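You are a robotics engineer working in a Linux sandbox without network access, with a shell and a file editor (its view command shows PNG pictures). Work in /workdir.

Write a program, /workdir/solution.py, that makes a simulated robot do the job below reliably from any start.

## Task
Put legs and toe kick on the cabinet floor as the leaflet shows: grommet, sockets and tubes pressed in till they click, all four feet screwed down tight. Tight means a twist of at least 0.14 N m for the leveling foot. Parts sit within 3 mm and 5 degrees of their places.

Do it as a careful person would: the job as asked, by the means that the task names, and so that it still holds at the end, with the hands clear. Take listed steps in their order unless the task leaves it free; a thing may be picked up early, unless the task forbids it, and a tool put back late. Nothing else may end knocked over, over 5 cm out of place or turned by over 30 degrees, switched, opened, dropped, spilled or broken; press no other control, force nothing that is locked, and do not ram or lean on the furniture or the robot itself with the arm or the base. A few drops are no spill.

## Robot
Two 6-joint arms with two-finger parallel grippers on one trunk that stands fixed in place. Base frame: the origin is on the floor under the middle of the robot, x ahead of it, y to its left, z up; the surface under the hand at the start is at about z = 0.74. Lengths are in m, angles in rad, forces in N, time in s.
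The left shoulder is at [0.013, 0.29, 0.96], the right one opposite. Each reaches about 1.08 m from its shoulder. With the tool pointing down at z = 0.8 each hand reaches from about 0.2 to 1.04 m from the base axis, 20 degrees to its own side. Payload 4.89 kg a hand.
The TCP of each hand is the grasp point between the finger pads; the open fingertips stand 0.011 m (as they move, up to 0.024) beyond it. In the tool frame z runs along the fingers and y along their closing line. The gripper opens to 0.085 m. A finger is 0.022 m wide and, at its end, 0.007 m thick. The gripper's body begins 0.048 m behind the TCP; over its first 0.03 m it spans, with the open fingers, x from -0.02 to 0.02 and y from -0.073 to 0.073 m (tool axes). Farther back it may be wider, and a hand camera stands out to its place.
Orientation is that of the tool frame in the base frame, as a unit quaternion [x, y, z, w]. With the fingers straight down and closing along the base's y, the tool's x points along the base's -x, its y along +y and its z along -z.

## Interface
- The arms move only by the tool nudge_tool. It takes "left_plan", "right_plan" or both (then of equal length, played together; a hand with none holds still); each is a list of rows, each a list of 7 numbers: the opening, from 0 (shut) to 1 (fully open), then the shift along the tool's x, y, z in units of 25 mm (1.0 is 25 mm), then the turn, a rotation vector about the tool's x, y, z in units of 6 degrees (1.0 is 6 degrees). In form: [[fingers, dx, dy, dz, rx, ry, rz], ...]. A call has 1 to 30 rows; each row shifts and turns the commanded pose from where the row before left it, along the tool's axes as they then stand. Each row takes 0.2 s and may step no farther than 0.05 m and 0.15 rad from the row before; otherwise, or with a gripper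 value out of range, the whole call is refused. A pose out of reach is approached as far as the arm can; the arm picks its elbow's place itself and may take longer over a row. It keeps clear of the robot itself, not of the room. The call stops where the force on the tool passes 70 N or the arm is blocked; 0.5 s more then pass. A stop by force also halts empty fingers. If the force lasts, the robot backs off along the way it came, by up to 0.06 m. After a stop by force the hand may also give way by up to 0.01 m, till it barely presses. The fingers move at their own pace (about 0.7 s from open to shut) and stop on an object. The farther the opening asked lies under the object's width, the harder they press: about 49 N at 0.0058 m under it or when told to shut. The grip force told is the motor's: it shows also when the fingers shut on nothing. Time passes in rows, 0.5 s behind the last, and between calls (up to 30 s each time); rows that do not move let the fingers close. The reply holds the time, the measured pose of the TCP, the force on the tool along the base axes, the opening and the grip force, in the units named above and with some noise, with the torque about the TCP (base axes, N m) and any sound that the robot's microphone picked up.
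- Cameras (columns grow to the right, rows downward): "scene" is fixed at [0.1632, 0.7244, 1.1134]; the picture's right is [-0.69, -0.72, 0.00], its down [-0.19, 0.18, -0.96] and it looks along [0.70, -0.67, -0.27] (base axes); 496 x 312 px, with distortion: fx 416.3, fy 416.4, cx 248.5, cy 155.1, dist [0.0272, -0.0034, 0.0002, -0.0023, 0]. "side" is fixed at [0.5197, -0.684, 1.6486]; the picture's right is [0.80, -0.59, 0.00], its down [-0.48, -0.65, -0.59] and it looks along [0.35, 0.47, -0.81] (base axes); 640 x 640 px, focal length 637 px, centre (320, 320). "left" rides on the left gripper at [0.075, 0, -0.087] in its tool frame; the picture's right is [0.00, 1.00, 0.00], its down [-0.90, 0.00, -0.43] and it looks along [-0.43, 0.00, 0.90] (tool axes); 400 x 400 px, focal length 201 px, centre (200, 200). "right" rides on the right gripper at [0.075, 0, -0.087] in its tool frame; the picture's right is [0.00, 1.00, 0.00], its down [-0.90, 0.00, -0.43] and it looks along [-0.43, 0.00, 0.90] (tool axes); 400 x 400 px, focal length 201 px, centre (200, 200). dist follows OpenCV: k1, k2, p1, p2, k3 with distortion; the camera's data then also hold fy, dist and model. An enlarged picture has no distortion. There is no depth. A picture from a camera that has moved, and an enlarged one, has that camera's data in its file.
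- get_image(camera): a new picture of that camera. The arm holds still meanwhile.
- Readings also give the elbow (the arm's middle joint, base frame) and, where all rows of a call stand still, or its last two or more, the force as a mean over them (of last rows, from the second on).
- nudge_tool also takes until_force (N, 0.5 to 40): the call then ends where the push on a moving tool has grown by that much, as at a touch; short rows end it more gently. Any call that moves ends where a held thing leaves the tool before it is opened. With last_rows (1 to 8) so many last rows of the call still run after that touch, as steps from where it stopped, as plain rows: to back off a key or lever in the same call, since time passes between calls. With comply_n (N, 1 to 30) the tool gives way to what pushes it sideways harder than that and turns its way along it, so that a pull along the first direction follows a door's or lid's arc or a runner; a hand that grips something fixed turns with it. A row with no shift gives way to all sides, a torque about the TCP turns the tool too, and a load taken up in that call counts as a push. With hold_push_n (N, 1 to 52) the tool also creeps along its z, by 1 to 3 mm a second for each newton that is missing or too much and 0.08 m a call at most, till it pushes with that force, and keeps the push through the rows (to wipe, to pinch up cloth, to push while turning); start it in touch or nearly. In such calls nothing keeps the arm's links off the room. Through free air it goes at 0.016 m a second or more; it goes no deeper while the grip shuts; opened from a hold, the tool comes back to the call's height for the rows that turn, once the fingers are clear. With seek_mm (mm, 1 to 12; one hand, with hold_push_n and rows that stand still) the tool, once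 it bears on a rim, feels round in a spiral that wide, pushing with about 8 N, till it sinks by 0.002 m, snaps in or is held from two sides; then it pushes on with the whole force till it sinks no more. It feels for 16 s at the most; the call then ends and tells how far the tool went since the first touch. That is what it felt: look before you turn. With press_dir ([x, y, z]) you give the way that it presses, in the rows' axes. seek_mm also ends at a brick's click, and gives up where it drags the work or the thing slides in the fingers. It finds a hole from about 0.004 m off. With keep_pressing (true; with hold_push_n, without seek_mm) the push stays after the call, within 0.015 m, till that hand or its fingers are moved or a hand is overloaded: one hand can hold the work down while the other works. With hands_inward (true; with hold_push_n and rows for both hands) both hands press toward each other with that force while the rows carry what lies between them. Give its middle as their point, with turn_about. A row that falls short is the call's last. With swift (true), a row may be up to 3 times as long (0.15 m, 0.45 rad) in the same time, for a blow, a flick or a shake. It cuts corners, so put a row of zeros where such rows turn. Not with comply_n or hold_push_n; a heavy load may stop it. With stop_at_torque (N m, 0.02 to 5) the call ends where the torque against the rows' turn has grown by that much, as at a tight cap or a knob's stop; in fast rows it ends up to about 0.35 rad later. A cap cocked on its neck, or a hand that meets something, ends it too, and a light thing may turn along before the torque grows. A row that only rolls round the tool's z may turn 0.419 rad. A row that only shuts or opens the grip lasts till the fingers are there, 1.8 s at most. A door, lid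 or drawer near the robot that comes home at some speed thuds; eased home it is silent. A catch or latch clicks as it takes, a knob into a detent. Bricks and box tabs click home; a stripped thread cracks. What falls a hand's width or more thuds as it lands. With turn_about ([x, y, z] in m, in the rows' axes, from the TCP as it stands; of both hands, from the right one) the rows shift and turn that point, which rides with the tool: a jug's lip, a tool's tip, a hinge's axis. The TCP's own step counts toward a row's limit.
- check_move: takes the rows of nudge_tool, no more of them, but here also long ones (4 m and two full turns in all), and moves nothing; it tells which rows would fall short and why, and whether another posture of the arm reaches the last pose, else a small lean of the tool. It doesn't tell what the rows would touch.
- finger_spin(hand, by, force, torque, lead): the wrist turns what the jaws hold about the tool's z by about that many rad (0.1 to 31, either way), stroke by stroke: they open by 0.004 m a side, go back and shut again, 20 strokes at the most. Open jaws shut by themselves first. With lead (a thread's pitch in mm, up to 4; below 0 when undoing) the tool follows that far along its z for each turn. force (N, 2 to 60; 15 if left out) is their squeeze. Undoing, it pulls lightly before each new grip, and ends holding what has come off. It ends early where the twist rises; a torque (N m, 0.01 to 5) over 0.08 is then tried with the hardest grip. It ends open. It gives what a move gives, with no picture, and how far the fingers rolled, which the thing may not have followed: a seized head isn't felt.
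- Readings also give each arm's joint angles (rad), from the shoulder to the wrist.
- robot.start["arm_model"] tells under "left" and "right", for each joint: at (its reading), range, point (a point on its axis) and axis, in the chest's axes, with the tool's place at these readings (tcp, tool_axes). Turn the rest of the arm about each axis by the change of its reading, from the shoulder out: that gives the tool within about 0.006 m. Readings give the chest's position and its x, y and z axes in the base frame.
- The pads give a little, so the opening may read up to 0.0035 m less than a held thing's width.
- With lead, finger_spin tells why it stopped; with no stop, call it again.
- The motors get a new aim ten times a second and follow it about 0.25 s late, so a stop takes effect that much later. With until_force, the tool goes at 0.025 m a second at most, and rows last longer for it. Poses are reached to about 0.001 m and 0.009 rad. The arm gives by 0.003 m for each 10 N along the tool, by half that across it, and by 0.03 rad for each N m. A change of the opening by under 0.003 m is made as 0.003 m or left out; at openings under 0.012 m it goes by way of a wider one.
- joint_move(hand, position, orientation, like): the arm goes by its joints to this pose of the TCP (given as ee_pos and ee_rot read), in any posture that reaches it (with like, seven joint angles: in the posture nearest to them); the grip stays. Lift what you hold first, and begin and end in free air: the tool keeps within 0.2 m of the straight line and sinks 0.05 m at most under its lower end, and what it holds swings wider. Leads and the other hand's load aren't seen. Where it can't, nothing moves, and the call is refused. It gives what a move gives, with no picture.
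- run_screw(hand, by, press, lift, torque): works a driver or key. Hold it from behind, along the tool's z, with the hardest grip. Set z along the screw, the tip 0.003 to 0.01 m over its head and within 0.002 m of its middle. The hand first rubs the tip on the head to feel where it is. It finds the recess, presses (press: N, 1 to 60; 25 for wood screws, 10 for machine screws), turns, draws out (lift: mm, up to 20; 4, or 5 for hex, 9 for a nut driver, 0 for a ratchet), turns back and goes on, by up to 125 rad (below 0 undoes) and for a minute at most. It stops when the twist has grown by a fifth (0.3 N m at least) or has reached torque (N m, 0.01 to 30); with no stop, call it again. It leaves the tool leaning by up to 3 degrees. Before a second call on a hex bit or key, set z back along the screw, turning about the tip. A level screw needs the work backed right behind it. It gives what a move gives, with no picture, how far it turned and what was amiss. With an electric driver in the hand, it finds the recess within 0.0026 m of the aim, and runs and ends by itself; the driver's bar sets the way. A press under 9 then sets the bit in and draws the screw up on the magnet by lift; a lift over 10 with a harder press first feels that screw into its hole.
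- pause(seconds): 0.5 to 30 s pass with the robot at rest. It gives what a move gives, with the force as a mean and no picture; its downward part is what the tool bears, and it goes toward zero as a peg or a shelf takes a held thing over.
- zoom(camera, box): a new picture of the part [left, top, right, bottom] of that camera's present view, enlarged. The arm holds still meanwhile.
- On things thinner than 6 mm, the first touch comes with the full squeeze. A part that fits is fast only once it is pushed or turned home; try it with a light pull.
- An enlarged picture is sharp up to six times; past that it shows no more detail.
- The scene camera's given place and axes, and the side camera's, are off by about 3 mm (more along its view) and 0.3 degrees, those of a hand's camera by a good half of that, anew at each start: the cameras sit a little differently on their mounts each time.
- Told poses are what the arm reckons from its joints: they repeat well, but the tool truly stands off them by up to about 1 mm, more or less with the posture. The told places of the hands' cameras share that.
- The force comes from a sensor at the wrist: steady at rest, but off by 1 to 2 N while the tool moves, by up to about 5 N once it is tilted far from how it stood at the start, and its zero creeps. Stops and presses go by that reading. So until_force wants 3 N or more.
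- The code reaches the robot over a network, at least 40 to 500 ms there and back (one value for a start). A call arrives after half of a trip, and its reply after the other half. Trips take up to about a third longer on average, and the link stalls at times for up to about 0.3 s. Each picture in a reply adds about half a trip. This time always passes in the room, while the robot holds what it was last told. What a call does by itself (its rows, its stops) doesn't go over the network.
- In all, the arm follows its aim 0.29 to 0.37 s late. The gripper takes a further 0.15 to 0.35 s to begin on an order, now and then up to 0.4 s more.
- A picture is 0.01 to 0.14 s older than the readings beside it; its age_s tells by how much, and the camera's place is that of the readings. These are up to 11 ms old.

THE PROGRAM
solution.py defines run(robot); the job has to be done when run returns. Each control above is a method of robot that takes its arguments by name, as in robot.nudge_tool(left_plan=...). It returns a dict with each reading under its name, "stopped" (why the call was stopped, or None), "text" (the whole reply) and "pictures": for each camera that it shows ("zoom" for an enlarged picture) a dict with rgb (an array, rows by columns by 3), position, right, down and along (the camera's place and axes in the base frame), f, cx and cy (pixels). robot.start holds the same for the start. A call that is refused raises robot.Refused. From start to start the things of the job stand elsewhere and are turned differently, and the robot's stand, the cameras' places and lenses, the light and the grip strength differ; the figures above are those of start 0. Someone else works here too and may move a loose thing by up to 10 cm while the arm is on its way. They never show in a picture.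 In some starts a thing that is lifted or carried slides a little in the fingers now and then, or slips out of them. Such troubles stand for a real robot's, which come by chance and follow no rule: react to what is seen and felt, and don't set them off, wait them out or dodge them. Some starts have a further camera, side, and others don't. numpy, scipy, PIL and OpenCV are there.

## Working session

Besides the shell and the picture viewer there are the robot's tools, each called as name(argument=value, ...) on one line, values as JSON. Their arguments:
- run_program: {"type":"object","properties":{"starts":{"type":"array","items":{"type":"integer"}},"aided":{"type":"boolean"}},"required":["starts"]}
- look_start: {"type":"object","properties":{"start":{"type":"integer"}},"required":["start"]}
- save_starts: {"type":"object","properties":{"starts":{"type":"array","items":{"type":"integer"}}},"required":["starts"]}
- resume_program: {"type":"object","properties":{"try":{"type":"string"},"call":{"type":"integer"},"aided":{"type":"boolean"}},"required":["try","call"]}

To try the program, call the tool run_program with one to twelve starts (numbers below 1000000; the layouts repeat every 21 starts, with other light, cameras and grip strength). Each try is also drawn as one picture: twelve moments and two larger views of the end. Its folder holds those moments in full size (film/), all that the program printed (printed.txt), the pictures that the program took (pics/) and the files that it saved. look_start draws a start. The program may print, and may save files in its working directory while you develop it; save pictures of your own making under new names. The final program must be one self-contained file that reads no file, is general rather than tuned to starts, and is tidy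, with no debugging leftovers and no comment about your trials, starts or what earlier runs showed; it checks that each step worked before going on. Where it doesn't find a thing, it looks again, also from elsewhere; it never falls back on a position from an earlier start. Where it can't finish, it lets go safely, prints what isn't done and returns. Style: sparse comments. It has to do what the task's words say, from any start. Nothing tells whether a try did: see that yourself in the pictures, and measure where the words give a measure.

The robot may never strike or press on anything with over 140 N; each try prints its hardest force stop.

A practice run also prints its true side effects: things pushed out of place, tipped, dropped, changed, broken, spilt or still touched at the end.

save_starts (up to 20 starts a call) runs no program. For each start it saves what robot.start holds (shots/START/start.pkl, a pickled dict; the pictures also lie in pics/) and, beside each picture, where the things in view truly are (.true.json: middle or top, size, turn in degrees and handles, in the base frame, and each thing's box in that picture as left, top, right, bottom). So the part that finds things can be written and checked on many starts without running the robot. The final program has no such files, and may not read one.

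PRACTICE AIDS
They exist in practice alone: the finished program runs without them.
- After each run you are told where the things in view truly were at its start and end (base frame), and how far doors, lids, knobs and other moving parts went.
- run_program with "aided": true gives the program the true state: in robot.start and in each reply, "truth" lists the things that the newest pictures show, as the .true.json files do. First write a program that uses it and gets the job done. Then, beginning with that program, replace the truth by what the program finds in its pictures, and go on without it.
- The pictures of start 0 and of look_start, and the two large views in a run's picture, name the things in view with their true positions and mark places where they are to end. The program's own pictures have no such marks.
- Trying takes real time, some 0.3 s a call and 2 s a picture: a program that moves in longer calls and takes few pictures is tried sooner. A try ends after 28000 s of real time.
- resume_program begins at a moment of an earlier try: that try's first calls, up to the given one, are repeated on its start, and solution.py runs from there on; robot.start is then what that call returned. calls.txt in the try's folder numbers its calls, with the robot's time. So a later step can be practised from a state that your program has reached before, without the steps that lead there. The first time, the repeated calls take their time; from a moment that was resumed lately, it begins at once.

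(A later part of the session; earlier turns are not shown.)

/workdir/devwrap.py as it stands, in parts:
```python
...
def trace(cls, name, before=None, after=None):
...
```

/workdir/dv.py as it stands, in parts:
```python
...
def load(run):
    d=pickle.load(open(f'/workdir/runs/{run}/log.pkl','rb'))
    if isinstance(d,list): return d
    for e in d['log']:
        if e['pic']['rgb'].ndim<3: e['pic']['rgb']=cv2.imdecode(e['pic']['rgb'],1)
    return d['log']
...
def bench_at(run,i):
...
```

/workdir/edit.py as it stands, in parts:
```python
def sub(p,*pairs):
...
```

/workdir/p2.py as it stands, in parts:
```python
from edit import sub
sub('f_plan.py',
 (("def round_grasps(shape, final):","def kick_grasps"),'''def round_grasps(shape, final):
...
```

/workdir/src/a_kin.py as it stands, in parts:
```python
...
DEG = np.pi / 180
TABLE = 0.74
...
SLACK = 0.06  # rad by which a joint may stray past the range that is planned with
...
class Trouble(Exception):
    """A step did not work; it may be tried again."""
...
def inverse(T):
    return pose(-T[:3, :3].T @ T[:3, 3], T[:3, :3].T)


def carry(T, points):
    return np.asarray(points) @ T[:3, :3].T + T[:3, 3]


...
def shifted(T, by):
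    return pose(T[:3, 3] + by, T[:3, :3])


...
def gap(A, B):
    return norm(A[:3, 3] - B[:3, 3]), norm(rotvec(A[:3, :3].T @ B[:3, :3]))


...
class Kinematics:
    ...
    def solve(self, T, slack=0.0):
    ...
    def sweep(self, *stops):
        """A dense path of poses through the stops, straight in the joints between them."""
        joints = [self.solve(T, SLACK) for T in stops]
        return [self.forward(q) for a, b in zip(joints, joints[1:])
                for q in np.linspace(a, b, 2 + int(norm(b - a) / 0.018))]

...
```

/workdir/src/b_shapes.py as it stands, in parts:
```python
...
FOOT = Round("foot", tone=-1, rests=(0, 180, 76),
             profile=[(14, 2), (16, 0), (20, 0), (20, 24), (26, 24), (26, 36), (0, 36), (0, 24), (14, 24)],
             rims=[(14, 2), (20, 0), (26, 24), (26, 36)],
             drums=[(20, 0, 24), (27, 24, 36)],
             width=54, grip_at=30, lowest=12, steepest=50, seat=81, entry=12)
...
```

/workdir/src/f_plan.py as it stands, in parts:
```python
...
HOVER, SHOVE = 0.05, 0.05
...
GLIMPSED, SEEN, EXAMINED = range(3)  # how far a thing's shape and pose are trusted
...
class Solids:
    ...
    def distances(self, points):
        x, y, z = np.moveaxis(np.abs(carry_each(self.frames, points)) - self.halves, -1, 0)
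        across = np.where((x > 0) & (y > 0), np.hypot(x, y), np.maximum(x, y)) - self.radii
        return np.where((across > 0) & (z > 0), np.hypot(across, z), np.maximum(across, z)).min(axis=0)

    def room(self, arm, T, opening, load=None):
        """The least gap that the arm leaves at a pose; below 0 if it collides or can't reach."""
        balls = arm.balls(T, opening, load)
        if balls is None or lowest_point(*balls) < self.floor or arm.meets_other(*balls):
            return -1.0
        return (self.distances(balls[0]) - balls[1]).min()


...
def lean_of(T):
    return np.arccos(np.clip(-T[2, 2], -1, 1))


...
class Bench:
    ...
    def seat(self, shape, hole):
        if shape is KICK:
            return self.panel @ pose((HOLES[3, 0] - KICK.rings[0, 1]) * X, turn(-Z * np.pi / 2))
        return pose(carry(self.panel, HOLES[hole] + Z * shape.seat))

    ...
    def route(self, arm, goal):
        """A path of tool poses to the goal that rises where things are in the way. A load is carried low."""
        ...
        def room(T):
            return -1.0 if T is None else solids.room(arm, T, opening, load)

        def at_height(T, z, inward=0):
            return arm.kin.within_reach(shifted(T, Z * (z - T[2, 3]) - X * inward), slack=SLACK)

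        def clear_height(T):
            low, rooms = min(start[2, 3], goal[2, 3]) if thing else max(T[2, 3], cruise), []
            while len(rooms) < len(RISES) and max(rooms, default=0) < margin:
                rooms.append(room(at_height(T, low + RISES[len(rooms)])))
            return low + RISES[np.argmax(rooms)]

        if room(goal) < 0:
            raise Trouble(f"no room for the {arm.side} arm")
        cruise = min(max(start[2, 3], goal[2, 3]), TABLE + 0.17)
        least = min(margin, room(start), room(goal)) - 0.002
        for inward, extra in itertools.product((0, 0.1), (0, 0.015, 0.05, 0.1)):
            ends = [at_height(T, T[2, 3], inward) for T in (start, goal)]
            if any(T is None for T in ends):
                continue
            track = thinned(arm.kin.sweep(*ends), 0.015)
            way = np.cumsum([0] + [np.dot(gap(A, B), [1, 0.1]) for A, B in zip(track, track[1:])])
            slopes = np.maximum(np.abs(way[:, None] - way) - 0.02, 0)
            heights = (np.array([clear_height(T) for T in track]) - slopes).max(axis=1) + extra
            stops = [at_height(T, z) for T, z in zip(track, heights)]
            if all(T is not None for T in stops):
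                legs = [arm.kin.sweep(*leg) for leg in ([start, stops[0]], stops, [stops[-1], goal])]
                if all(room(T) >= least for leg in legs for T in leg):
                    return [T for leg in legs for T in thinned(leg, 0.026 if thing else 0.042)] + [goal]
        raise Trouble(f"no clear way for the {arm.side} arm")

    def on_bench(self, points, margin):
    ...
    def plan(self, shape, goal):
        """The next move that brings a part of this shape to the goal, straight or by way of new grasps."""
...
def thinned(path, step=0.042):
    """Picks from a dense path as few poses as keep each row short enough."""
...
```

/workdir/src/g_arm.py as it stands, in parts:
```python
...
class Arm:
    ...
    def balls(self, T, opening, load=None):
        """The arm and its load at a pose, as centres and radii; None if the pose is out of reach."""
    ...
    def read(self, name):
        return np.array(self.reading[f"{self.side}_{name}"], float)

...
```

```bash
cd /workdir && cat > t30.py <<'EOF'
from dv import *
import sys
run,i,hole=sys.argv[1],int(sys.argv[2]),int(sys.argv[3])
B=bench_at(run,i)
for t in B.things: t.trust=EXAMINED
m=B.plan(FOOT,B.seat(FOOT,hole)); arm=m.arm
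print(arm.side,m.pick[:3,3],lean_of(m.pick)/DEG,m.put[:3,3],lean_of(m.put)/DEG)
arm.aim=shifted(m.pick,Z*HOVER); arm.load=m; arm.opening=0
for goal in (shifted(m.put,Z*HOVER),shifted(m.pick,Z*HOVER)):
    try: p=B.route(arm,goal); print('ok',len(p))
    except Trouble as e: print(e)
thing, opening = m.thing, m.grasp.width
ld = carry(inverse(m.grasp.tool), thing.shape.hull)
solids=B.solids(TABLE,thing)
for dz in np.r_[0:0.2:0.01]:
    T=shifted(arm.aim,Z*dz); b=arm.balls(T,opening,ld)
    if b is None: print(dz,'reach'); continue
    d=solids.distances(b[0])-b[1]; k=d.argmin()
    print(round(dz,2),round(d[k],4),k,len(d),b[0][k],b[1][k],arm.kin.solve(T,SLACK))
EOF
python3 t30.py 017_start120 103 4; python3 t30.py 017_start113 166 3
```

```text
left [0.823  0.1626 0.7929] 54.99999999999999 [0.6202 0.2477 0.773 ] 45.00000000000001
no clear way for the left arm
no clear way for the left arm
0.0 0.0169 15 130 [0.7948 0.1463 0.8379] 0.003 [-0.0904  0.9653  1.0977  1.7051  0.6591  1.1289]
0.01 0.0111 15 130 [0.7948 0.1463 0.8479] 0.003 [-0.0904  0.953   1.0936  1.6887  0.6591  1.1289]
0.02 0.0099 15 130 [0.7948 0.1463 0.8579] 0.003 [-0.0904  0.9411  1.0887  1.6719  0.6591  1.1289]
0.03 0.0102 15 130 [0.7948 0.1463 0.8679] 0.003 [-0.0904  0.9295  1.0832  1.6547  0.6591  1.1289]
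0.04 0.0106 107 130 [0.8038 0.1315 0.8594] 0.0 [-0.0904  0.9183  1.0769  1.6373  0.6591  1.1289]
0.05 0.0106 119 130 [0.8038 0.1315 0.8574] 0.0 [-0.0904  0.9075  1.07    1.6196  0.6591  1.1289]
0.06 0.0108 119 130 [0.8038 0.1315 0.8674] 0.0 [-0.0904  0.8971  1.0623  1.6015  0.6591  1.1289]
0.07 0.016 119 130 [0.8038 0.1315 0.8774] 0.0 [-0.0904  0.8871  1.054   1.5831  0.6591  1.1289]
0.08 0.0244 119 130 [0.8038 0.1315 0.8874] 0.0 [-0.0904  0.8775  1.0448  1.5644  0.6591  1.1289]
0.09 0.0337 119 130 [0.8038 0.1315 0.8974] 0.0 [-0.0904  0.8683  1.035   1.5454  0.6591  1.1289]
0.1 0.0433 119 130 [0.8038 0.1315 0.9074] 0.0 [-0.0904  0.8596  1.0244  1.5261  0.6591  1.1289]
0.11 0.0531 119 130 [0.8038 0.1315 0.9174] 0.0 [-0.0904  0.8514  1.013   1.5064  0.6591  1.1289]
0.12 0.0629 119 130 [0.8038 0.1315 0.9274] 0.0 [-0.0904  0.8436  1.0008  1.4864  0.6591  1.1289]
0.13 0.0728 119 130 [0.8038 0.1315 0.9374] 0.0 [-0.0904  0.8363  0.9878  1.4661  0.6591  1.1289]
0.14 0.0827 119 130 [0.8038 0.1315 0.9474] 0.0 [-0.0904  0.8295  0.9739  1.4455  0.6591  1.1289]
0.15 0.0926 119 130 [0.8038 0.1315 0.9574] 0.0 [-0.0904  0.8232  0.9592  1.4245  0.6591  1.1289]
0.16 0.1026 119 130 [0.8038 0.1315 0.9674] 0.0 [-0.0904  0.8174  0.9436  1.4031  0.6591  1.1289]
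0.17 0.1125 119 130 [0.8038 0.1315 0.9774] 0.0 [-0.0904  0.8122  0.9271  1.3814  0.6591  1.1289]
0.18 0.1225 119 130 [0.8038 0.1315 0.9874] 0.0 [-0.0904  0.8075  0.9096  1.3592  0.6591  1.1289]
0.19 0.1324 119 130 [0.8038 0.1315 0.9974] 0.0 [-0.0904  0.8035  0.8911  1.3367  0.6591  1.1289]
right [0.8322 0.0279 0.7934] 54.99999999999999 [0.6839 0.2912 0.773 ] 45.00000000000001
no clear way for the right arm
no clear way for the right arm
0.0 0.0186 18 130 [0.8582 0.032  0.8405] 0.011 [0.1469 1.0562 1.0724 2.3346 0.6261 1.8233]
0.01 0.0155 18 130 [0.8582 0.032  0.8505] 0.011 [0.1469 1.0421 1.072  2.3202 0.6261 1.8233]
0.02 0.0153 18 130 [0.8582 0.032  0.8605] 0.011 [0.1469 1.0285 1.0708 2.3053 0.6261 1.8233]
0.03 0.0157 18 130 [0.8582 0.032  0.8705] 0.011 [0.1469 1.0151 1.069  2.2902 0.6261 1.8233]
0.04 0.0184 9 130 [0.8572 0.0443 0.8719] 0.003 [0.1469 1.0021 1.0665 2.2747 0.6261 1.8233]
0.05 0.0194 120 130 [0.8555 0.052  0.858 ] 0.0 [0.1469 0.9894 1.0633 2.2588 0.6261 1.8233]
0.06 0.0195 120 130 [0.8555 0.052  0.868 ] 0.0 [0.1469 0.9771 1.0594 2.2426 0.6261 1.8233]
0.07 0.0228 120 130 [0.8555 0.052  0.878 ] 0.0 [0.1469 0.9652 1.0548 2.2261 0.6261 1.8233]
0.08 0.0293 120 130 [0.8555 0.052  0.888 ] 0.0 [0.1469 0.9537 1.0495 2.2092 0.6261 1.8233]
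0.09 0.0373 120 130 [0.8555 0.052  0.898 ] 0.0 [0.1469 0.9425 1.0435 2.192  0.6261 1.8233]
0.1 0.0462 120 130 [0.8555 0.052  0.908 ] 0.0 [0.1469 0.9317 1.0367 2.1745 0.6261 1.8233]
0.11 0.0554 120 130 [0.8555 0.052  0.918 ] 0.0 [0.1469 0.9213 1.0293 2.1567 0.6261 1.8233]
0.12 0.0649 120 130 [0.8555 0.052  0.928 ] 0.0 [0.1469 0.9113 1.0211 2.1385 0.6261 1.8233]
0.13 0.0745 120 130 [0.8555 0.052  0.938 ] 0.0 [0.1469 0.9018 1.0122 2.12   0.6261 1.8233]
0.14 0.0842 120 130 [0.8555 0.052  0.948 ] 0.0 [0.1469 0.8927 1.0024 2.1012 0.6261 1.8233]
0.15 0.0939 120 130 [0.8555 0.052  0.958 ] 0.0 [0.1469 0.884  0.992  2.082  0.6261 1.8233]
0.16 0.1037 120 130 [0.8555 0.052  0.968 ] 0.0 [0.1469 0.8758 0.9807 2.0625 0.6261 1.8233]
0.17 0.1136 120 130 [0.8555 0.052  0.978 ] 0.0 [0.1469 0.868  0.9686 2.0427 0.6261 1.8233]
0.18 0.1234 120 130 [0.8555 0.052  0.988 ] 0.0 [0.1469 0.8608 0.9557 2.0225 0.6261 1.8233]
0.19 0.1333 120 130 [0.8555 0.052  0.998 ] 0.0 [0.1469 0.854  0.9419 2.002  0.6261 1.8233]
```

```bash
cd /workdir && cat > tr.sh <<'EOF'
#!/bin/bash
# tr.sh run from to [all]
f=runs/$1/trace.txt
awk -v a=$2 -v b=$3 '{ if (match($0,/#[0-9]+\]/)) n=substr($0,RSTART+1,RLENGTH-2)+0; if (n>=a && n<=b) print }' $f | if [ -z "$4" ]; then grep -v '^\[[^]]*\] *\. '; else cat; fi | cut -c1-${W:-190}
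EOF
chmod +x tr.sh; ./tr.sh 017_start109 560 800 | head -70
```

```text
[1292.2 #565] INSERT 
[1301.0 #567]   LOWER_IN put [ 0.9466 -0.1165  0.8742]
[1309.1 #573]   = lower_in True off [-0.4 -0.3  1.2]
[1312.5 #575] = insert clicked=False
[1312.5 #575] SCREW 
[1504.2 #663] = screw 3.03
[1504.2 #663] DONE foot 2
[1504.2 #663] PLAN 
[1504.2 #663] = plan left foot at [0.805 0.495 0.758] tr1 cost 0.5 lean 0>0 open 0.074 gc 0.0 to [0.82   0.1143 0.8388] final=True
[1504.2 #663] EXAMINE foot [0.8047 0.4946 0.758 ] est 0 m2.37 tr1 TRUE  d=[1.3 3.4 0. ] yaw=-166.0 tilt=0
[1518.1 #667]   LOOK 73
[1518.1 #667] = examine foot [0.8052 0.4974 0.758 ] est 0 m2.49 tr2 TRUE  d=[0.8 0.6 0. ] yaw=-166.0 tilt=0
[1518.1 #667] PLAN 
[1518.1 #667] = plan left foot at [0.805 0.497 0.758] tr2 cost 0.0 lean 0>0 open 0.074 gc 0.0 to [0.82   0.1143 0.8388] final=True
[1518.1 #667] CONFIRM 
[1526.9 #670]   LOOK 74
[1526.9 #670] = confirm ok foot [0.8049 0.4971 0.758 ] est 0 m1.88 tr2 TRUE  d=[1.1 0.9 0. ] yaw=-166.0 tilt=0
[1526.9 #670] PICK_UP 
[1539.6 #676] INSERT 
[1546.0 #677]   FAKE LATE
[1547.5 #678]   FORCED DROP
[1550.8 #679]   LOWER_IN put [0.82   0.1143 0.8715]
[1568.0 #693]   = lower_in False off [-0.6  0.5 13.2]
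[1570.6 #695]   LOWER_IN put [0.823  0.1138 0.8715]
[1586.2 #708]   = lower_in False off [-0.1 -0.2 15.6]
[1588.9 #710]   LOWER_IN put [0.8171 0.1148 0.8715]
[1605.9 #724]   = lower_in False off [-0.1  0.4 13.1]
[1608.5 #726]   LOWER_IN put [0.8259 0.1133 0.8715]
[1623.5 #738]   = lower_in False off [ 2.7 -1.  16.5]
[1626.1 #740]   LOWER_IN put [0.8141 0.1154 0.8715]
[1639.7 #751]   = lower_in False off [-2.6  0.9 26.2]
[1646.5 #755] = insert clicked=False
[1646.5 #755] SCREW 
[1662.7 #761]   !! Trouble the foot did not come tight
[1662.7 #761] BACK_OFF 
[1672.0 #765] LOOK 75
[1678.2 #768] LOOK 76
[1691.3 #773] LOOK 77
[1697.3 #776] LOOK 78
[1697.3 #776] OFFSETS [inf inf inf] TRUE  d=[-26.    4.7  -4.8] yaw=145.0 tilt=58;
[1697.3 #776] BACK_OFF 
[1697.3 #776] PLAN 
[1697.3 #776] = plan left foot at [0.82  0.114 0.857] tr1 cost 1.4 lean 10>10 open 0.074 gc 0.0 to [0.82   0.1143 0.8388] final=True
[1697.3 #776] EXAMINE foot [0.82   0.1143 0.8568] est 0 m1.88 tr1 TRUE  d=[-26.    4.7  -4.8] yaw=145.0 tilt=58
[1712.2 #780]   LOOK 79
[1712.2 #780] = examine foot [0.82   0.1143 0.8568] est 0 m1.88 tr0 TRUE  d=[-26.    4.7  -4.8] yaw=145.0 tilt=58
[1718.0 #783] LOOK 80
[1722.9 #786] LOOK 81
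[1728.0 #789] LOOK 82
[1732.7 #792] LOOK 83
[1740.9 #796] LOOK 84
[1745.7 #799] LOOK 85
```

```bash
cd /workdir && cat drops.py | head -30; cat sm.py | head -50; ls runs | sed 's/_start.*//' | sort | uniq -c | tr '\n' ' '
```

```text
import re,glob,sys,numpy as np
rows=[]
for run in sys.argv[1:]:
  for f in sorted(glob.glob(f'runs/{run}_start*/trace.txt')):
    L=open(f).read().split('\n'); seen=set()
    for i,l in enumerate(L):
        m=re.search(r'#(\d+)\].*!! Lost the (.*?) slipped',l)
        if not m or m[1] in seen: continue
        seen.add(m[1]); name=m[2]
        prev=[x for x in L[max(0,i-6):i] if re.search(r'\] +\. [lr] ',x)]
        p=np.array(eval(re.search(r'(\[[-\d., ]+\]) F',prev[-1])[1]))
        real=not any('FORCED' in x for x in L[i-4:i])
        end=None
        for x in L[i:i+400]:
            mm=re.search(r'= (examine|find_toe_kick) '+name+r' \[(.*?)\] est (\d+).*tr2',x)
            if mm: end=np.array([float(v) for v in mm[2].split()]); tilt=mm[3]; break
            if 'PLAN' in x: break
        rows.append((name,f.split('/')[1],m[1],p,end,tilt if end is not None else '',real))
for name in ('grommet','socket','tube','foot'):
    R=[r for r in rows if r[0]==name]; R.sort(key=lambda r:r[3][2])
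    print(name,' '.join(f"{'R' if r[6] else ''}{(r[3][2]-0.74)*100:.0f}>"+(f"{np.linalg.norm((r[4]-r[3])[:2])*100:.0f}/{r[5]}" if r[4] is not None else f"??({r[1]}#{r[2]} {r[3][0]:.2f},{r[3][1]:.2f})") for r in R))
import sys,re,glob
for f in sorted(glob.glob(f'/workdir/runs/{sys.argv[1]}_start*/trace.txt'),key=lambda f:int(re.findall(r'start(\d+)',f)[0])):
    if len(sys.argv)>2 and re.findall(r'start(\d+)',f)[0] not in sys.argv[2:]: continue
    out=[];last=None;plan='';forced=False;lead=False
    for l in open(f):
        n=re.findall(r'#(\d+)\]',l); n=n[0] if n else ''
        if 'FORCED DROP' in l: forced=True
        if '!!' in l:
            m=l.split('!!')[1].strip()[:90]
            if m!=last:
                out.append(f'<#{n} {m.replace(" slipped out of the fingers","" if forced else " REAL").replace("Trouble ","").replace("Lost the","drop")}>'); forced=False
            last=m; continue
        if 'PLAN' in l and 'REPLAN' not in l: last=None
        if '= plan None' in l: out.append('noplan')
        elif '= clearing' in l: out.append('clear'+('None' if 'None' in l else ''))
        elif '= dislodge' in l: out.append('shove'+l.split()[-1][0])
        elif 'PUT_DOWN' in l: out.append('relay')
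        elif 'REPLAN' in l: out.append('re')
        elif 'FAKE' in l: out.append('('+l.split('FAKE')[1].strip().lower().replace('tilt ','t')+')')
        elif 'lower_in False' in l: out.append('x')
        elif 'PRESS_HOME' in l: out.append('top')
        elif 'EXAMINE' in l: lead=' tr0' in l
        elif '= examine' in l:
            d=re.findall(r'd=\[(.*?)\]',l); d=max(abs(float(x)) for x in d[0].split()) if d else 0
            est=int(re.findall(r'est (\d+)',l)[0]); tt=re.findall(r'tilt=(\d+)',l)
            if ' tr0' in l: out.append('ph' if d>15 or not tt or 'OTHER' in l else f'MISS#{n}')
            elif tt and (d>3 or 'OTHER' in l or abs(est-int(tt[0]))>6) and '(move)' not in out[-1:]: out.append(f'WRONG#{n}')
            elif lead: out.append(f'[{est}]')
        elif '= find_toe_kick' in l and out: out.append('[K'+re.findall(r'est (\d+)',l)[0]+']')
        elif 'DONE' in l or 'FAILED' in l or 'SKIP' in l:
            w=l.split('] ')[1].split(); w=[w[0],'K',''] if w[1]=='toe' else w
            out.append({'DONE':'','FAILED':'FAILED-','SKIP':'skip'}[w[0]]+w[1][0].upper()+w[2])
        elif '= screw' in l: out.append('s'+l.split()[-1][:3])
        elif 'Traceback' in l: out.append('CRASH')
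    print(f.split('/')[-2][9:]+':',*out)
      1 003       1 004       1 005       1 006       1 007       1 008      10 009       4 010       4 011       8 012      10 013      12 014      12 015      12 016      12 017 
```

```bash
cd /workdir && for f in runs/01[0-7]_start*/trace.txt runs/009*/trace.txt; do awk -v f=$(basename $(dirname $f)) '/FORCED DROP/{fl=NR} /PICK_UP/{pk=$0; match($0,/\[ *[0-9.]+/); pt=substr($0,RSTART+1,RLENGTH-1)} /LOWER_IN/{st="LOW"} /PICK_UP/{st="PICK"} /INSERT/{st="INS"} /PUT_DOWN/{st="PUT"} /\] +\. [lr] /{prev=$0} /!! Lost/{ match($0,/#[0-9]+/); n=substr($0,RSTART,RLENGTH); if (n!=ln && NR-fl>5) {match($0,/\[ *[0-9.]+/); t=substr($0,RSTART+1,RLENGTH-1); match(prev,/\[[-0-9., ]+\] F/); print f,n,st,t-pt,$(NF-5),substr(prev,RSTART,RLENGTH)}; ln=n }' $f; done | column -t
```

```text
bash: column: command not found
basename: extra operand ‘runs/009_start16’
Try 'basename --help' for more information.
awk: fatal: cannot open file `runs/009*/trace.txt' for reading: No such file or directory
```

```bash
cd /workdir && for f in runs/01[0-7]_start*/trace.txt; do awk -v f=$(basename $(dirname $f)) '/FORCED DROP/{fl=NR} /PICK_UP/{pk=$0; match($0,/\[ *[0-9.]+/); pt=substr($0,RSTART+1,RLENGTH-1)} /LOWER_IN/{st="LOW"} /PICK_UP/{st="PICK"} /INSERT/{st="INS"} /PUT_DOWN/{st="PUT"} /\] +\. [lr] /{prev=$0} /!! Lost/{ match($0,/#[0-9]+/); n=substr($0,RSTART,RLENGTH); if (n!=ln && NR-fl>5) {match($0,/\[ *[0-9.]+/); t=substr($0,RSTART+1,RLENGTH-1); match(prev,/\[[-0-9., ]+\] F/); print f,n,st,t-pt,$(NF-5),substr(prev,RSTART,RLENGTH)}; ln=n }' $f; done
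```

```text
010_start0 #361 PICK 18.8 kick [0.8048, 0.1961, 0.8686] F
010_start2 #263 PUT 21.3 tube [0.8354, -0.2898, 0.8198] F
011_start0 #248 PICK 9.6 tube [0.7677, -0.2937, 0.8092] F
011_start3 #287 INS 11 kick [0.8622, 0.1633, 0.9438] F
012_start11 #250 INS 12.9 tube [0.6879, -0.3353, 0.9369] F
012_start11 #290 INS 13.6 tube [0.7658, -0.4197, 0.9461] F
012_start11 #309 INS 15 tube [0.823, -0.3414, 0.9426] F
013_start16 #257 INS 21.2 tube [0.8944, 0.0844, 0.934] F
013_start16 #315 PUT 12.7 tube [0.7567, -0.2762, 0.8164] F
013_start20 #285 INS 13.3 socket [0.6988, -0.2375, 0.8331] F
014_start2 #426 PUT 13.7 tube [0.7684, -0.2963, 0.8162] F
015_start0 #142 PICK 10.5 socket [0.8002, -0.3158, 0.8316] F
015_start11 #123 PICK 10.3 socket [0.9483, -0.2805, 0.8329] F
015_start2 #475 PICK 10.7 kick [0.9021, 0.2219, 0.8693] F
016_start101 #159 INS 15.8 socket [0.7639, -0.4503, 0.8444] F
016_start106 #98 INS 16.6 socket [0.9217, -0.2305, 0.8268] F
016_start106 #187 INS 15.2 socket [0.9877, -0.2595, 0.8404] F
016_start107 #315 INS 14.8 tube [0.8591, -0.202, 0.8475] F
016_start108 #319 INS 15.3 tube [0.894, -0.2328, 0.8472] F
017_start115 #232 INS 15.5 socket [0.8252, -0.2465, 0.8243] F
017_start115 #295 INS 16.5 tube [0.9817, -0.4758, 0.827] F
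```

```bash
cd /workdir && ./tr.sh 017_start113 445 560 | grep -v '^      ' | head -70; cat t6.py | head -30
```

```text
[1047.4 #447] = insert clicked=True
[1047.4 #447] DONE tube 4
[1047.4 #447] PLAN 
[1047.4 #447] = plan left toe kick at [0.804 0.216 0.786] tr2 cost 0.1 lean 0>0 open 0.036 gc 0.0 to [ 0.7311 -0.05    0.758 ] final=True
[1047.4 #447] CONFIRM 
[1059.5 #452]   LOOK 50
[1059.5 #452] = confirm ok toe kick [0.8029 0.2159 0.7862] est 0 m2.48 tr2 TRUE  d=[ 1.  -0.8 -1.1] yaw=5.0 tilt=0
[1059.5 #452] PICK_UP 
[1072.3 #458] INSERT 
[1072.3 #458]   FORCED DROP
[1076.7 #459]   !! Lost the toe kick slipped out of the fingers
[1079.7 #460] BACK_OFF 
[1079.7 #460] FIND_TOE_KICK 
[1086.4 #464]   LOOK 51
[1093.2 #467]   LOOK 52
[1102.5 #470]   LOOK 53
[1102.5 #470] = find_toe_kick toe kick [0.8174 0.1573 0.7558] est 81 m2.48 tr2 TRUE  d=[-0.5  0.9 -0.5] yaw=1.0 tilt=80
[1102.5 #470] = search 3 looks 
[1102.5 #470] PLAN 
[1102.5 #470] = plan left toe kick at [0.817 0.157 0.756] tr2 cost 3.8 lean 27>54 open 0.063 gc 0.5 to [ 0.7598 -0.3894  0.74  ] final=False
[1102.5 #470] CONFIRM 
[1120.0 #473]   LOOK 54
[1120.0 #473] = confirm ok toe kick [0.8173 0.157  0.7558] est 81 m2.48 tr2 TRUE  d=[-0.4  1.1 -0.5] yaw=1.0 tilt=80
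[1120.0 #473] PICK_UP 
[1134.3 #479] PUT_DOWN 
[1152.5 #485] PLAN 
[1152.5 #485] = plan right toe kick at [ 0.76  -0.389  0.778] tr1 cost 0.6 lean 0>0 open 0.036 gc 0.0 to [ 0.7311 -0.05    0.758 ] final=True
[1152.5 #485] FIND_TOE_KICK 
[1169.0 #491]   LOOK 55
[1175.9 #494]   LOOK 56
[1185.2 #497]   LOOK 57
[1185.2 #497] = find_toe_kick toe kick [ 0.7617 -0.3909  0.778 ] est 0 m2.27 tr2 TRUE  d=[ 0.2 -0.6 -0.2] yaw=30.0 tilt=0
[1185.2 #497] PLAN 
[1185.2 #497] = plan right toe kick at [ 0.762 -0.391  0.778] tr2 cost 0.1 lean 0>0 open 0.036 gc 0.0 to [ 0.7311 -0.05    0.758 ] final=True
[1185.2 #497] CONFIRM 
[1201.3 #500]   LOOK 58
[1201.3 #500] = confirm ok toe kick [ 0.7621 -0.3908  0.778 ] est 0 m2.27 tr2 TRUE  d=[-0.2 -0.7 -0.2] yaw=30.0 tilt=0
[1201.3 #500] PICK_UP 
[1214.8 #506] INSERT 
[1214.8 #506]   FAKE TILT -6
[1220.9 #507]   FAKE LATE
[1222.5 #508]   FORCED DROP
[1225.4 #509]   !! Lost the toe kick slipped out of the fingers
[1228.3 #510] BACK_OFF 
[1231.8 #512] FIND_TOE_KICK 
[1240.3 #516]   LOOK 59
[1247.0 #519]   LOOK 60
[1256.3 #522]   LOOK 61
[1267.5 #525]   LOOK 62
[1279.7 #528]   LOOK 63
[1292.1 #531]   LOOK 64
[1313.6 #534]   LOOK 65
[1313.6 #534] = find_toe_kick toe kick [ 0.7308 -0.0495  0.7981] est 176 m1.94 tr2 TRUE  d=[-0.8 -0.4 -2.9] yaw=-90.0 tilt=3
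[1337.3 #539] LOOK 66
[1337.3 #539] EXAMINE foot [0.7412 0.3969 0.758 ] est 0 m2.14 tr0 TRUE  d=[-0.2 -0.9  0. ] yaw=-77.0 tilt=0
[1342.7 #542]   LOOK 67
[1349.6 #545]   LOOK 68
[1358.9 #548]   LOOK 69
[1358.9 #548] = examine foot [0.7409 0.3967 0.758 ] est 0 m1.92 tr2 TRUE  d=[ 0.1 -0.7  0. ] yaw=-77.0 tilt=0
[1358.9 #548] = search 11 looks 
[1358.9 #548] PLAN 
[1358.9 #548] = plan None
[1358.9 #548] PLAN 
[1358.9 #548] = plan None
[1358.9 #548] CLEARING 
[1358.9 #548] = clearing None
[1358.9 #548] DISLODGE 
[1358.9 #548] = dislodge False
[1358.9 #548] FAILED toe kick 0 no toe kick could be brought to its place
[1358.9 #548] PLAN 
from dv import *
import sys
ims=[]
for a in sys.argv[1:]:
    run,i=a.split(':'); e=load(run)[int(i)]; v=mk(e,e['C'])
    items=[(SH[e['load']],v.tool@e['hold'])] if e['load'] else [(SH[n],T) for n,T,f in e['things']]
    ims.append(draw(v,items,2,0.8)[150:750,100:700] if e['load'] else cv2.resize(draw(v,items,2,0.8),(600,600),interpolation=cv2.INTER_AREA))
grid(ims,min(3,len(ims)))
```

```bash
cd /workdir && python3 t6.py 017_start113:50 017_start113:51 017_start113:53 017_start113:54 017_start113:59 017_start113:64; W=230 ./tr.sh 017_start113 458 484 all | grep '\. [lr]' | sed 's/  */ /g' | cut -c1-150
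```

```text
[1072.3 #458] . l 5 o=0 [0.8032, 0.2157, 0.8703] F [0.1, 0.1, -2.9] M [-0.01, 0.03, 0.0] w 0.016 38.3 
[1076.7 #459] . l 13 o=0 [0.7867, 0.102, 0.9605] F [0.3, 0.2, 0.3] M [-0.03, 0.07, 0.01] w 0.0 28.2 forced drop
[1082.9 #461] . l 11 o=0 [0.7969, 0.102, 0.9769] F [-0.1, 0.2, -0.2] M [-0.03, 0.0, -0.01] w 0.0 28.1 
[1085.0 #462] . l 1 o=85 [0.7969, 0.102, 0.9769] F [0.0, -0.1, -0.6] M [0.0, 0.01, -0.01] w 0.0853 0.1 
[1091.8 #465] . l 18 o=85 [0.7781, 0.0515, 0.9712] F [1.1, -1.4, -0.7] M [0.23, 0.18, 0.07] w 0.0853 0.0 
[1101.0 #468] . l 30 o=85 [0.7867, 0.1533, 0.9713] F [-0.8, 0.5, 1.7] M [0.0, -0.11, 0.02] w 0.0853 0.1 
[1118.6 #471] . l 13 o=85 [0.7038, 0.1296, 0.8543] F [1.2, -2.3, -1.3] M [0.39, 0.19, 0.12] w 0.0853 0.0 
[1123.4 #474] . l 3 o=63 [0.7029, 0.1289, 0.8543] F [1.1, -2.0, -1.4] M [0.38, 0.18, 0.1] w 0.0633 0.1 
[1126.8 #475] . l 12 o=63 {'until_force': 7} [0.7021, 0.155, 0.8043] F [1.9, -2.8, -0.6] M [0.41, 0.26, 0.14] w 0.0633 0.0 
[1129.2 #476] . l 1 o=0 [0.7021, 0.1549, 0.8045] F [2.6, -3.0, -0.4] M [0.37, 0.37, 0.15] w 0.0428 38.8 
[1132.3 #478] . l 3 o=0 [0.7022, 0.1549, 0.8114] F [1.0, -2.8, -4.5] M [0.47, 0.51, 0.07] w 0.0428 38.6 
[1134.3 #479] . l 5 o=0 [0.7023, 0.1548, 0.8549] F [0.9, -2.5, -4.7] M [0.42, 0.49, 0.06] w 0.0428 38.1 
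[1141.7 #480] . l 30 o=0 [0.6876, -0.338, 0.8545] F [-0.4, 3.9, -0.8] M [-0.35, 0.47, -0.28] w 0.0428 38.9 
[1144.3 #481] . l 7 o=0 [0.6375, -0.4058, 0.8346] F [0.0, 5.0, -0.3] M [-0.25, 0.52, -0.37] w 0.0428 37.8 
[1145.8 #482] . l 2 o=0 [0.6377, -0.406, 0.8046] F [-0.4, 4.3, 0.1] M [-0.15, 0.48, -0.27] w 0.0428 38.1 
[1148.1 #483] . l 6 o=0 {'until_force': 4} [0.6374, -0.4055, 0.784] F [-0.2, 4.5, 1.4] M [-0.17, 0.39, -0.32] w 0.0428 38.4 stopped in row 6 (left han
[1149.9 #484] . l 1 o=63 [0.6374, -0.4056, 0.7841] F [0.1, 4.4, 2.5] M [-0.15, 0.14, -0.32] w 0.0633 0.0 
```

View /workdir/view/a.png

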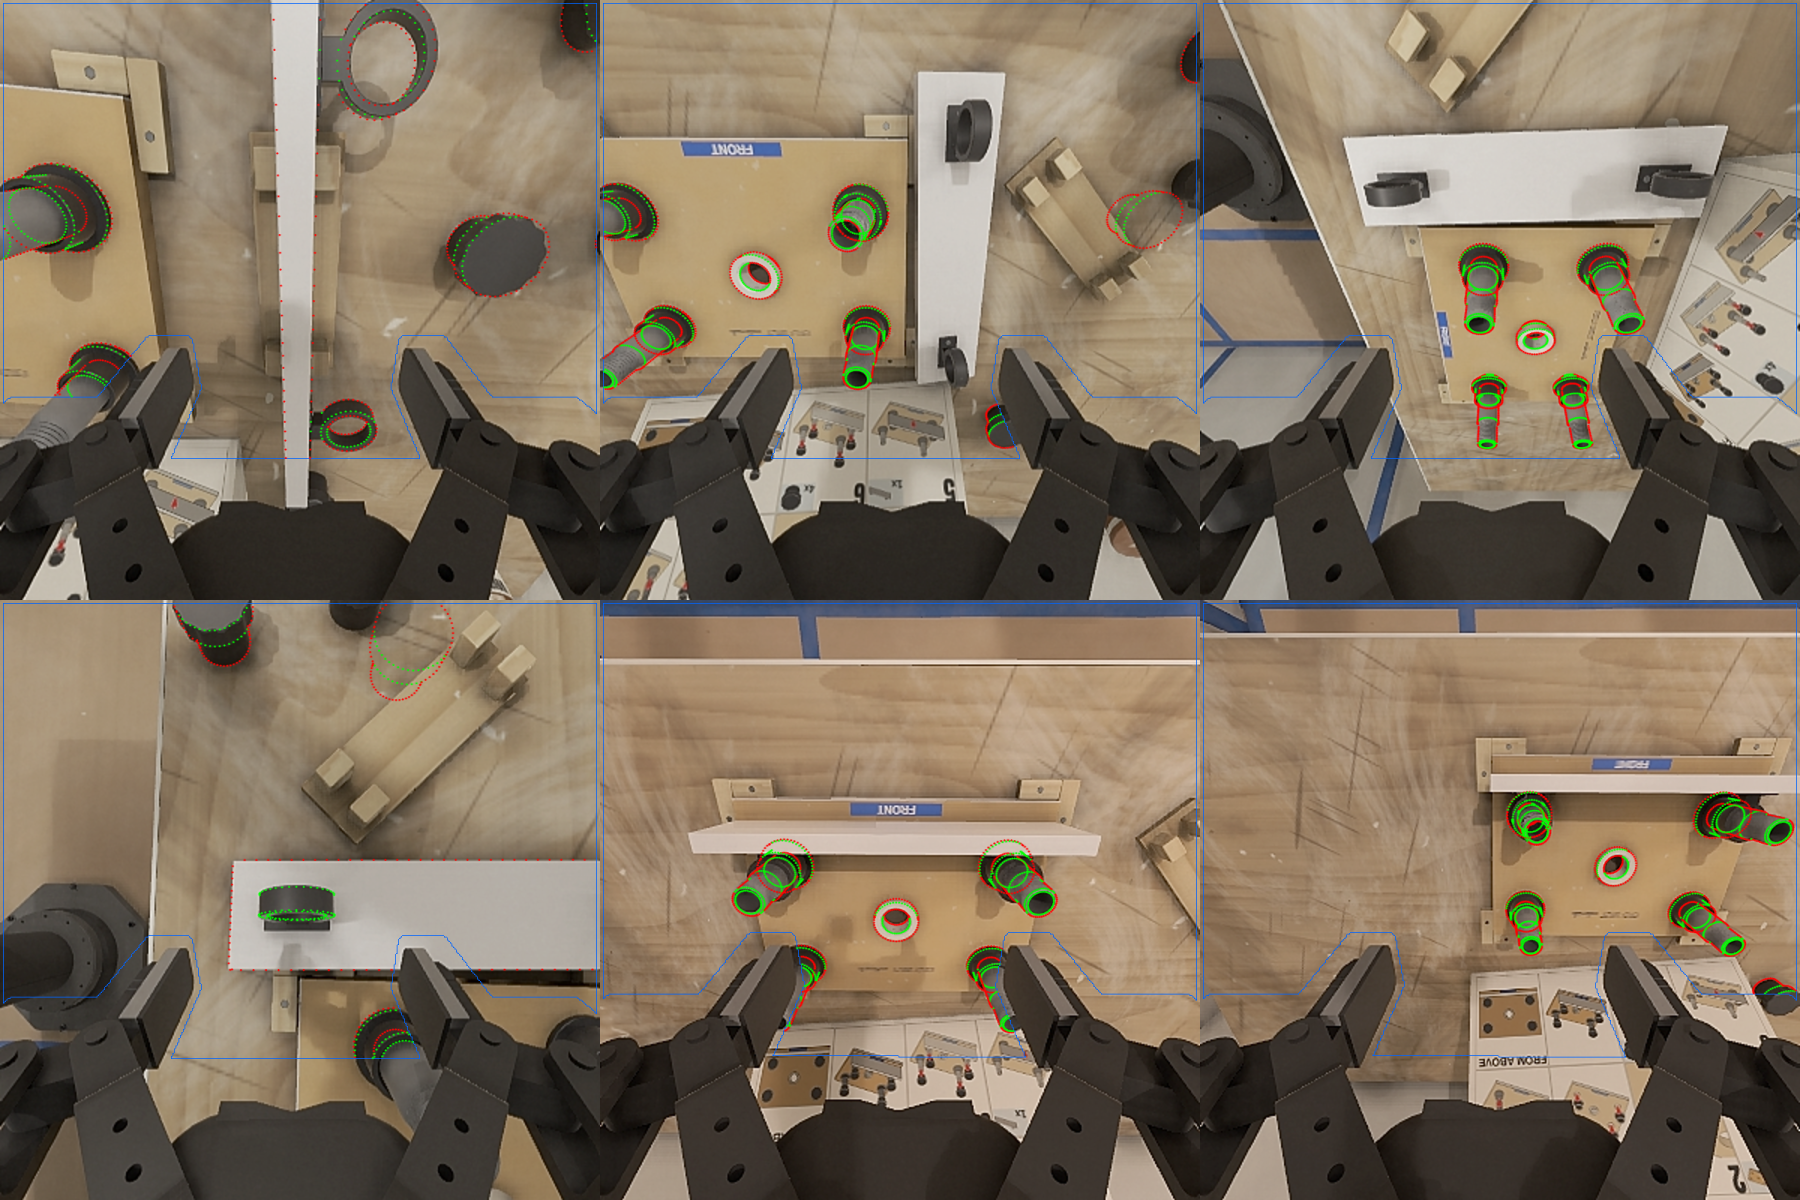

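```bash
cd /workdir && cat > t31.py <<'EOF'
import pickle,glob,re,numpy as np,sys
names=set()
for f in sorted(glob.glob('runs/01[0-7]_start*/log.pkl')):
    tr=open(f.replace('log.pkl','trace.txt')).read()
    k=len(set(re.findall(r'#(\d+)\].*Lost the toe kick',tr)))
    if not k: continue
    d=pickle.load(open(f,'rb')); L=d if isinstance(d,list) else d['log']
    R=[t for e in L for t in (e.get('truth') or []) if 'rest' in t['name']]
    for e in L:
        for t in e.get('truth') or []: names.add(t['name'])
    if R: print(f.split('/')[1],k,np.round((np.array(R[-1]['centre'])-R[0]['centre'])*1000),R[-1]['yaw']-R[0]['yaw'],R[-1]['tilt'])
print(names)
EOF
python3 t31.py
```

```text
010_start0 1 [0. 0. 0.] 0.0 0
011_start3 1 [0. 0. 0.] 0.0 0
012_start7 1 [-5.  7.  0.] 1.0 0
013_start13 1 [0. 0. 0.] 0.0 0
013_start14 1 [ 0. -2.  0.] -1.0 0
013_start16 1 [5. 2. 0.] -2.0 0
013_start17 1 [ 1. -1.  0.] 1.0 0
013_start19 1 [0. 1. 0.] -1.0 0
013_start20 1 [0. 0. 0.] 0.0 0
014_start0 1 [0. 0. 0.] 0.0 0
014_start1 1 [ 1. -1.  0.] 0.0 0
014_start13 1 [0. 1. 0.] -1.0 0
014_start15 1 [0. 0. 0.] 0.0 0
014_start16 1 [0. 1. 0.] 0.0 0
014_start2 1 [0. 1. 0.] 0.0 0
014_start8 1 [0. 0. 0.] 0.0 0
015_start10 1 [0. 0. 0.] 0.0 0
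015_start2 1 [ 0. -1.  0.] -1.0 0
015_start6 1 [0. 0. 0.] 0.0 0
015_start8 1 [0. 0. 0.] 0.0 0
015_start9 1 [0. 0. 0.] 0.0 0
017_start113 2 [-17.  77.   0.] 40.0 0
017_start120 1 [-1.  1.  0.] 1.0 0
{'wood filler tub', 'leveling foot', 'slotted rest', 'leg socket', 'leg tube', 'cabinet floor panel', 'leaflet', 'pipe grommet', 'toe kick board'}
```

```bash
cd /workdir && cat edit.py && python3 - <<'EOF'
from edit import sub
sub('f_plan.py',
(("        least = min(margin, room(start), room(goal)) - 0.002\n","        raise Trouble(f\"no clear way for the {arm.side} arm\")\n"),
'''        ample, ways = min(margin, room(start), room(goal)) - 0.002, [(-np.inf, [])]
        for inward, extra in itertools.product((0, 0.1), (0, 0.015, 0.05, 0.1)):
            ends = [at_height(T, T[2, 3], inward) for T in (start, goal)]
            if ways[-1][0] >= ample or any(T is None for T in ends):
                continue
            track = thinned(arm.kin.sweep(*ends), 0.015)
            way = np.cumsum([0] + [np.dot(gap(A, B), [1, 0.1]) for A, B in zip(track, track[1:])])
            slopes = np.maximum(np.abs(way[:, None] - way) - 0.02, 0)
            heights = (np.array([clear_height(T) for T in track]) - slopes).max(axis=1) + extra
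            stops = [at_height(T, z) for T, z in zip(track, heights)]
            if all(T is not None for T in stops):
                legs = [arm.kin.sweep(*leg) for leg in ([start, stops[0]], stops, [stops[-1], goal])]
                ways.append((min(room(T) for leg in legs for T in leg), legs))
        narrowest, legs = max(ways, key=lambda option: option[0])
        if narrowest < min(ample, 0.003):
            raise Trouble(f"no clear way for the {arm.side} arm")
        return [T for leg in legs for T in thinned(leg, 0.026 if thing else 0.042)] + [goal]
'''))
EOF
grep -n -A22 'ample, ways' src/f_plan.py | tail -8
```

```text
def sub(p,*pairs):
    p='/workdir/src/'+p if not p.startswith('/') else p
    s=open(p).read()
    for a,b in pairs:
        if isinstance(a,tuple):
            i=s.index(a[0]); j=s.index(a[1],i) if a[1] else len(s); s=s[:i]+b+s[j:]
        else:
            assert s.count(a)==1,(p,a,s.count(a)); s=s.replace(a,b)
    open(p,'w').write(s)
252-            raise Trouble(f"no clear way for the {arm.side} arm")
253-        return [T for leg in legs for T in thinned(leg, 0.026 if thing else 0.042)] + [goal]
254-        raise Trouble(f"no clear way for the {arm.side} arm")
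255-
256-    def on_bench(self, points, margin):
257-        """Whether points lie over the part of the bench that things were seen to stand on."""
258-        known, points = (carry(inverse(self.panel), p)[:, :2] for p in (self.known_ground, points))
259-        return np.all((points > known.min(axis=0) - margin) & (points < known.max(axis=0) + margin))
```

```bash
cd /workdir && python3 - <<'EOF'
from edit import sub
sub('f_plan.py',
('''        if narrowest < min(ample, 0.003):
            raise Trouble(f"no clear way for the {arm.side} arm")
        return [T for leg in legs for T in thinned(leg, 0.026 if thing else 0.042)] + [goal]
        raise Trouble(f"no clear way for the {arm.side} arm")
''','''        if narrowest < min(ample, 0.003 if thing else 0.007):
            raise Trouble(f"no clear way for the {arm.side} arm")
        step = 0.015 if narrowest < ample else 0.026 if thing else 0.042
        return [T for leg in legs for T in thinned(leg, step)] + [goal]
'''))
EOF
python3 t30.py 017_start120 103 4 | head -3; python3 t30.py 017_start113 166 3 | head -3
for s in 106 109; do awk '/LOOK/{l=$NF} /= plan None|= dislodge/{print l,$0}' runs/017_start$s/trace.txt; done
```

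```text
left [0.823  0.1626 0.7929] 54.99999999999999 [0.6202 0.2477 0.773 ] 45.00000000000001
ok 53
ok 43
right [0.8322 0.0279 0.7934] 54.99999999999999 [0.6839 0.2912 0.773 ] 45.00000000000001
ok 37
ok 21
70 [1803.9 #854] = plan None
87 [1906.4 #909] = plan None
87 [1906.4 #909] = dislodge False
351 [4104.6 #1841] = plan None
376 [4280.4 #1922] = plan None
376 [4280.4 #1922] = dislodge False
```

```bash
cd /workdir && python3 t18.py 017_start106 87 foot | cut -c1-600; python3 t18.py 017_start109 376 foot | cut -c1-600; ./tr.sh 017_start106 850 920 | grep -v LOOK | cut -c1-150;  python3 t6.py 017_start106:68 017_start106:69 017_start106:70 017_start109:349 017_start109:350 017_start109:351
```

```text
[[ 0.016  0.998  0.064  0.968]
 [-0.241  0.066 -0.968  0.044]
 [-0.97   0.     0.242  0.76 ]]
left 20/1.2:reach5 20/1.2:reach5 28/1.2:reach5 28/1.2:reach5 36/1.2:reach5 36/1.2:reach5 45/1.2:reach5 45/1.2:reach5 54/1.2:reach5 54/1.2:reach5 70/1.7:reach5 70/1.7:reach5 90/1.7:reach4,room01[-21] 90/1.7:reach4,room01[-21] 110/1.7:reach3,room11,room21[-32] 110/1.7:reach3,room11,room21[-32] 125/1.7:reach3,room02[-29] 125/1.7:reach3,room02[-29] 125/2.2:room42,room01,reach2[-17] 125/2.2:room42,room01,reach2[-17] 135/1.7:floor3,reach2 135/1.7:room43,reach2[-27] 135/2.2:floor3,reach2 135/2.2:room03,reach2[-18] 90/4.2:reach4,room01[-20] 90/4.2:reach4,room01[-20]
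right 20/1.2:reach5 20/1.2:reach5 28/1.2:reach5 28/1.2:reach5 36/1.2:reach5 36/1.2:reach5 45/1.2:reach5 45/1.2:reach5 54/1.2:reach5 54/1.2:reach5 70/1.7:reach5 70/1.7:reach5 90/1.7:reach5 90/1.7:reach5 110/1.7:reach5 110/1.7:reach5 125/1.7:reach5 125/1.7:reach5 125/2.2:reach5 125/2.2:reach5 135/1.7:reach5 135/1.7:reach5 135/2.2:reach5 135/2.2:reach5 90/4.2:reach5 90/4.2:reach5
[1803.9 #854] = screw 3.03
[1803.9 #854] DONE foot 3
[1803.9 #854] PLAN 
[1803.9 #854] = plan None
[1803.9 #854] EXAMINE foot [0.982  0.0299 0.7575] est 180 m1.05 tr2 TRUE  d=[0.  0.1 0.5] yaw=110.0 tilt=180
[1829.4 #867] = examine foot [0.982  0.0299 0.7575] est 180 m1.05 tr0 TRUE  d=[0.  0.1 0.5] yaw=110.0 tilt=180
[1885.5 #897] EXAMINE foot [0.9693 0.0263 0.7647] est 76 m1.32 tr0 TRUE  d=[12.7  3.7 -6.7] yaw=110.0 tilt=180
[1906.4 #909] = examine foot [0.9818 0.0302 0.758 ] est 180 m0.92 tr2 TRUE  d=[ 0.2 -0.2  0. ] yaw=110.0 tilt=180
[1906.4 #909] = search 13 looks 
      foot [0.9818 0.0302 0.758 ] est 180 m0.92 tr2 TRUE  d=[ 0.2 -0.2  0. ] yaw=110.0 tilt=180
[1906.4 #909] PLAN 
[1906.4 #909] = plan None
[1906.4 #909] CLEARING 
[1906.4 #909] = clearing None
[1906.4 #909] DISLODGE 
[1906.4 #909] = dislodge False
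[1906.4 #909] FAILED foot 4 no foot could be brought to its place
```

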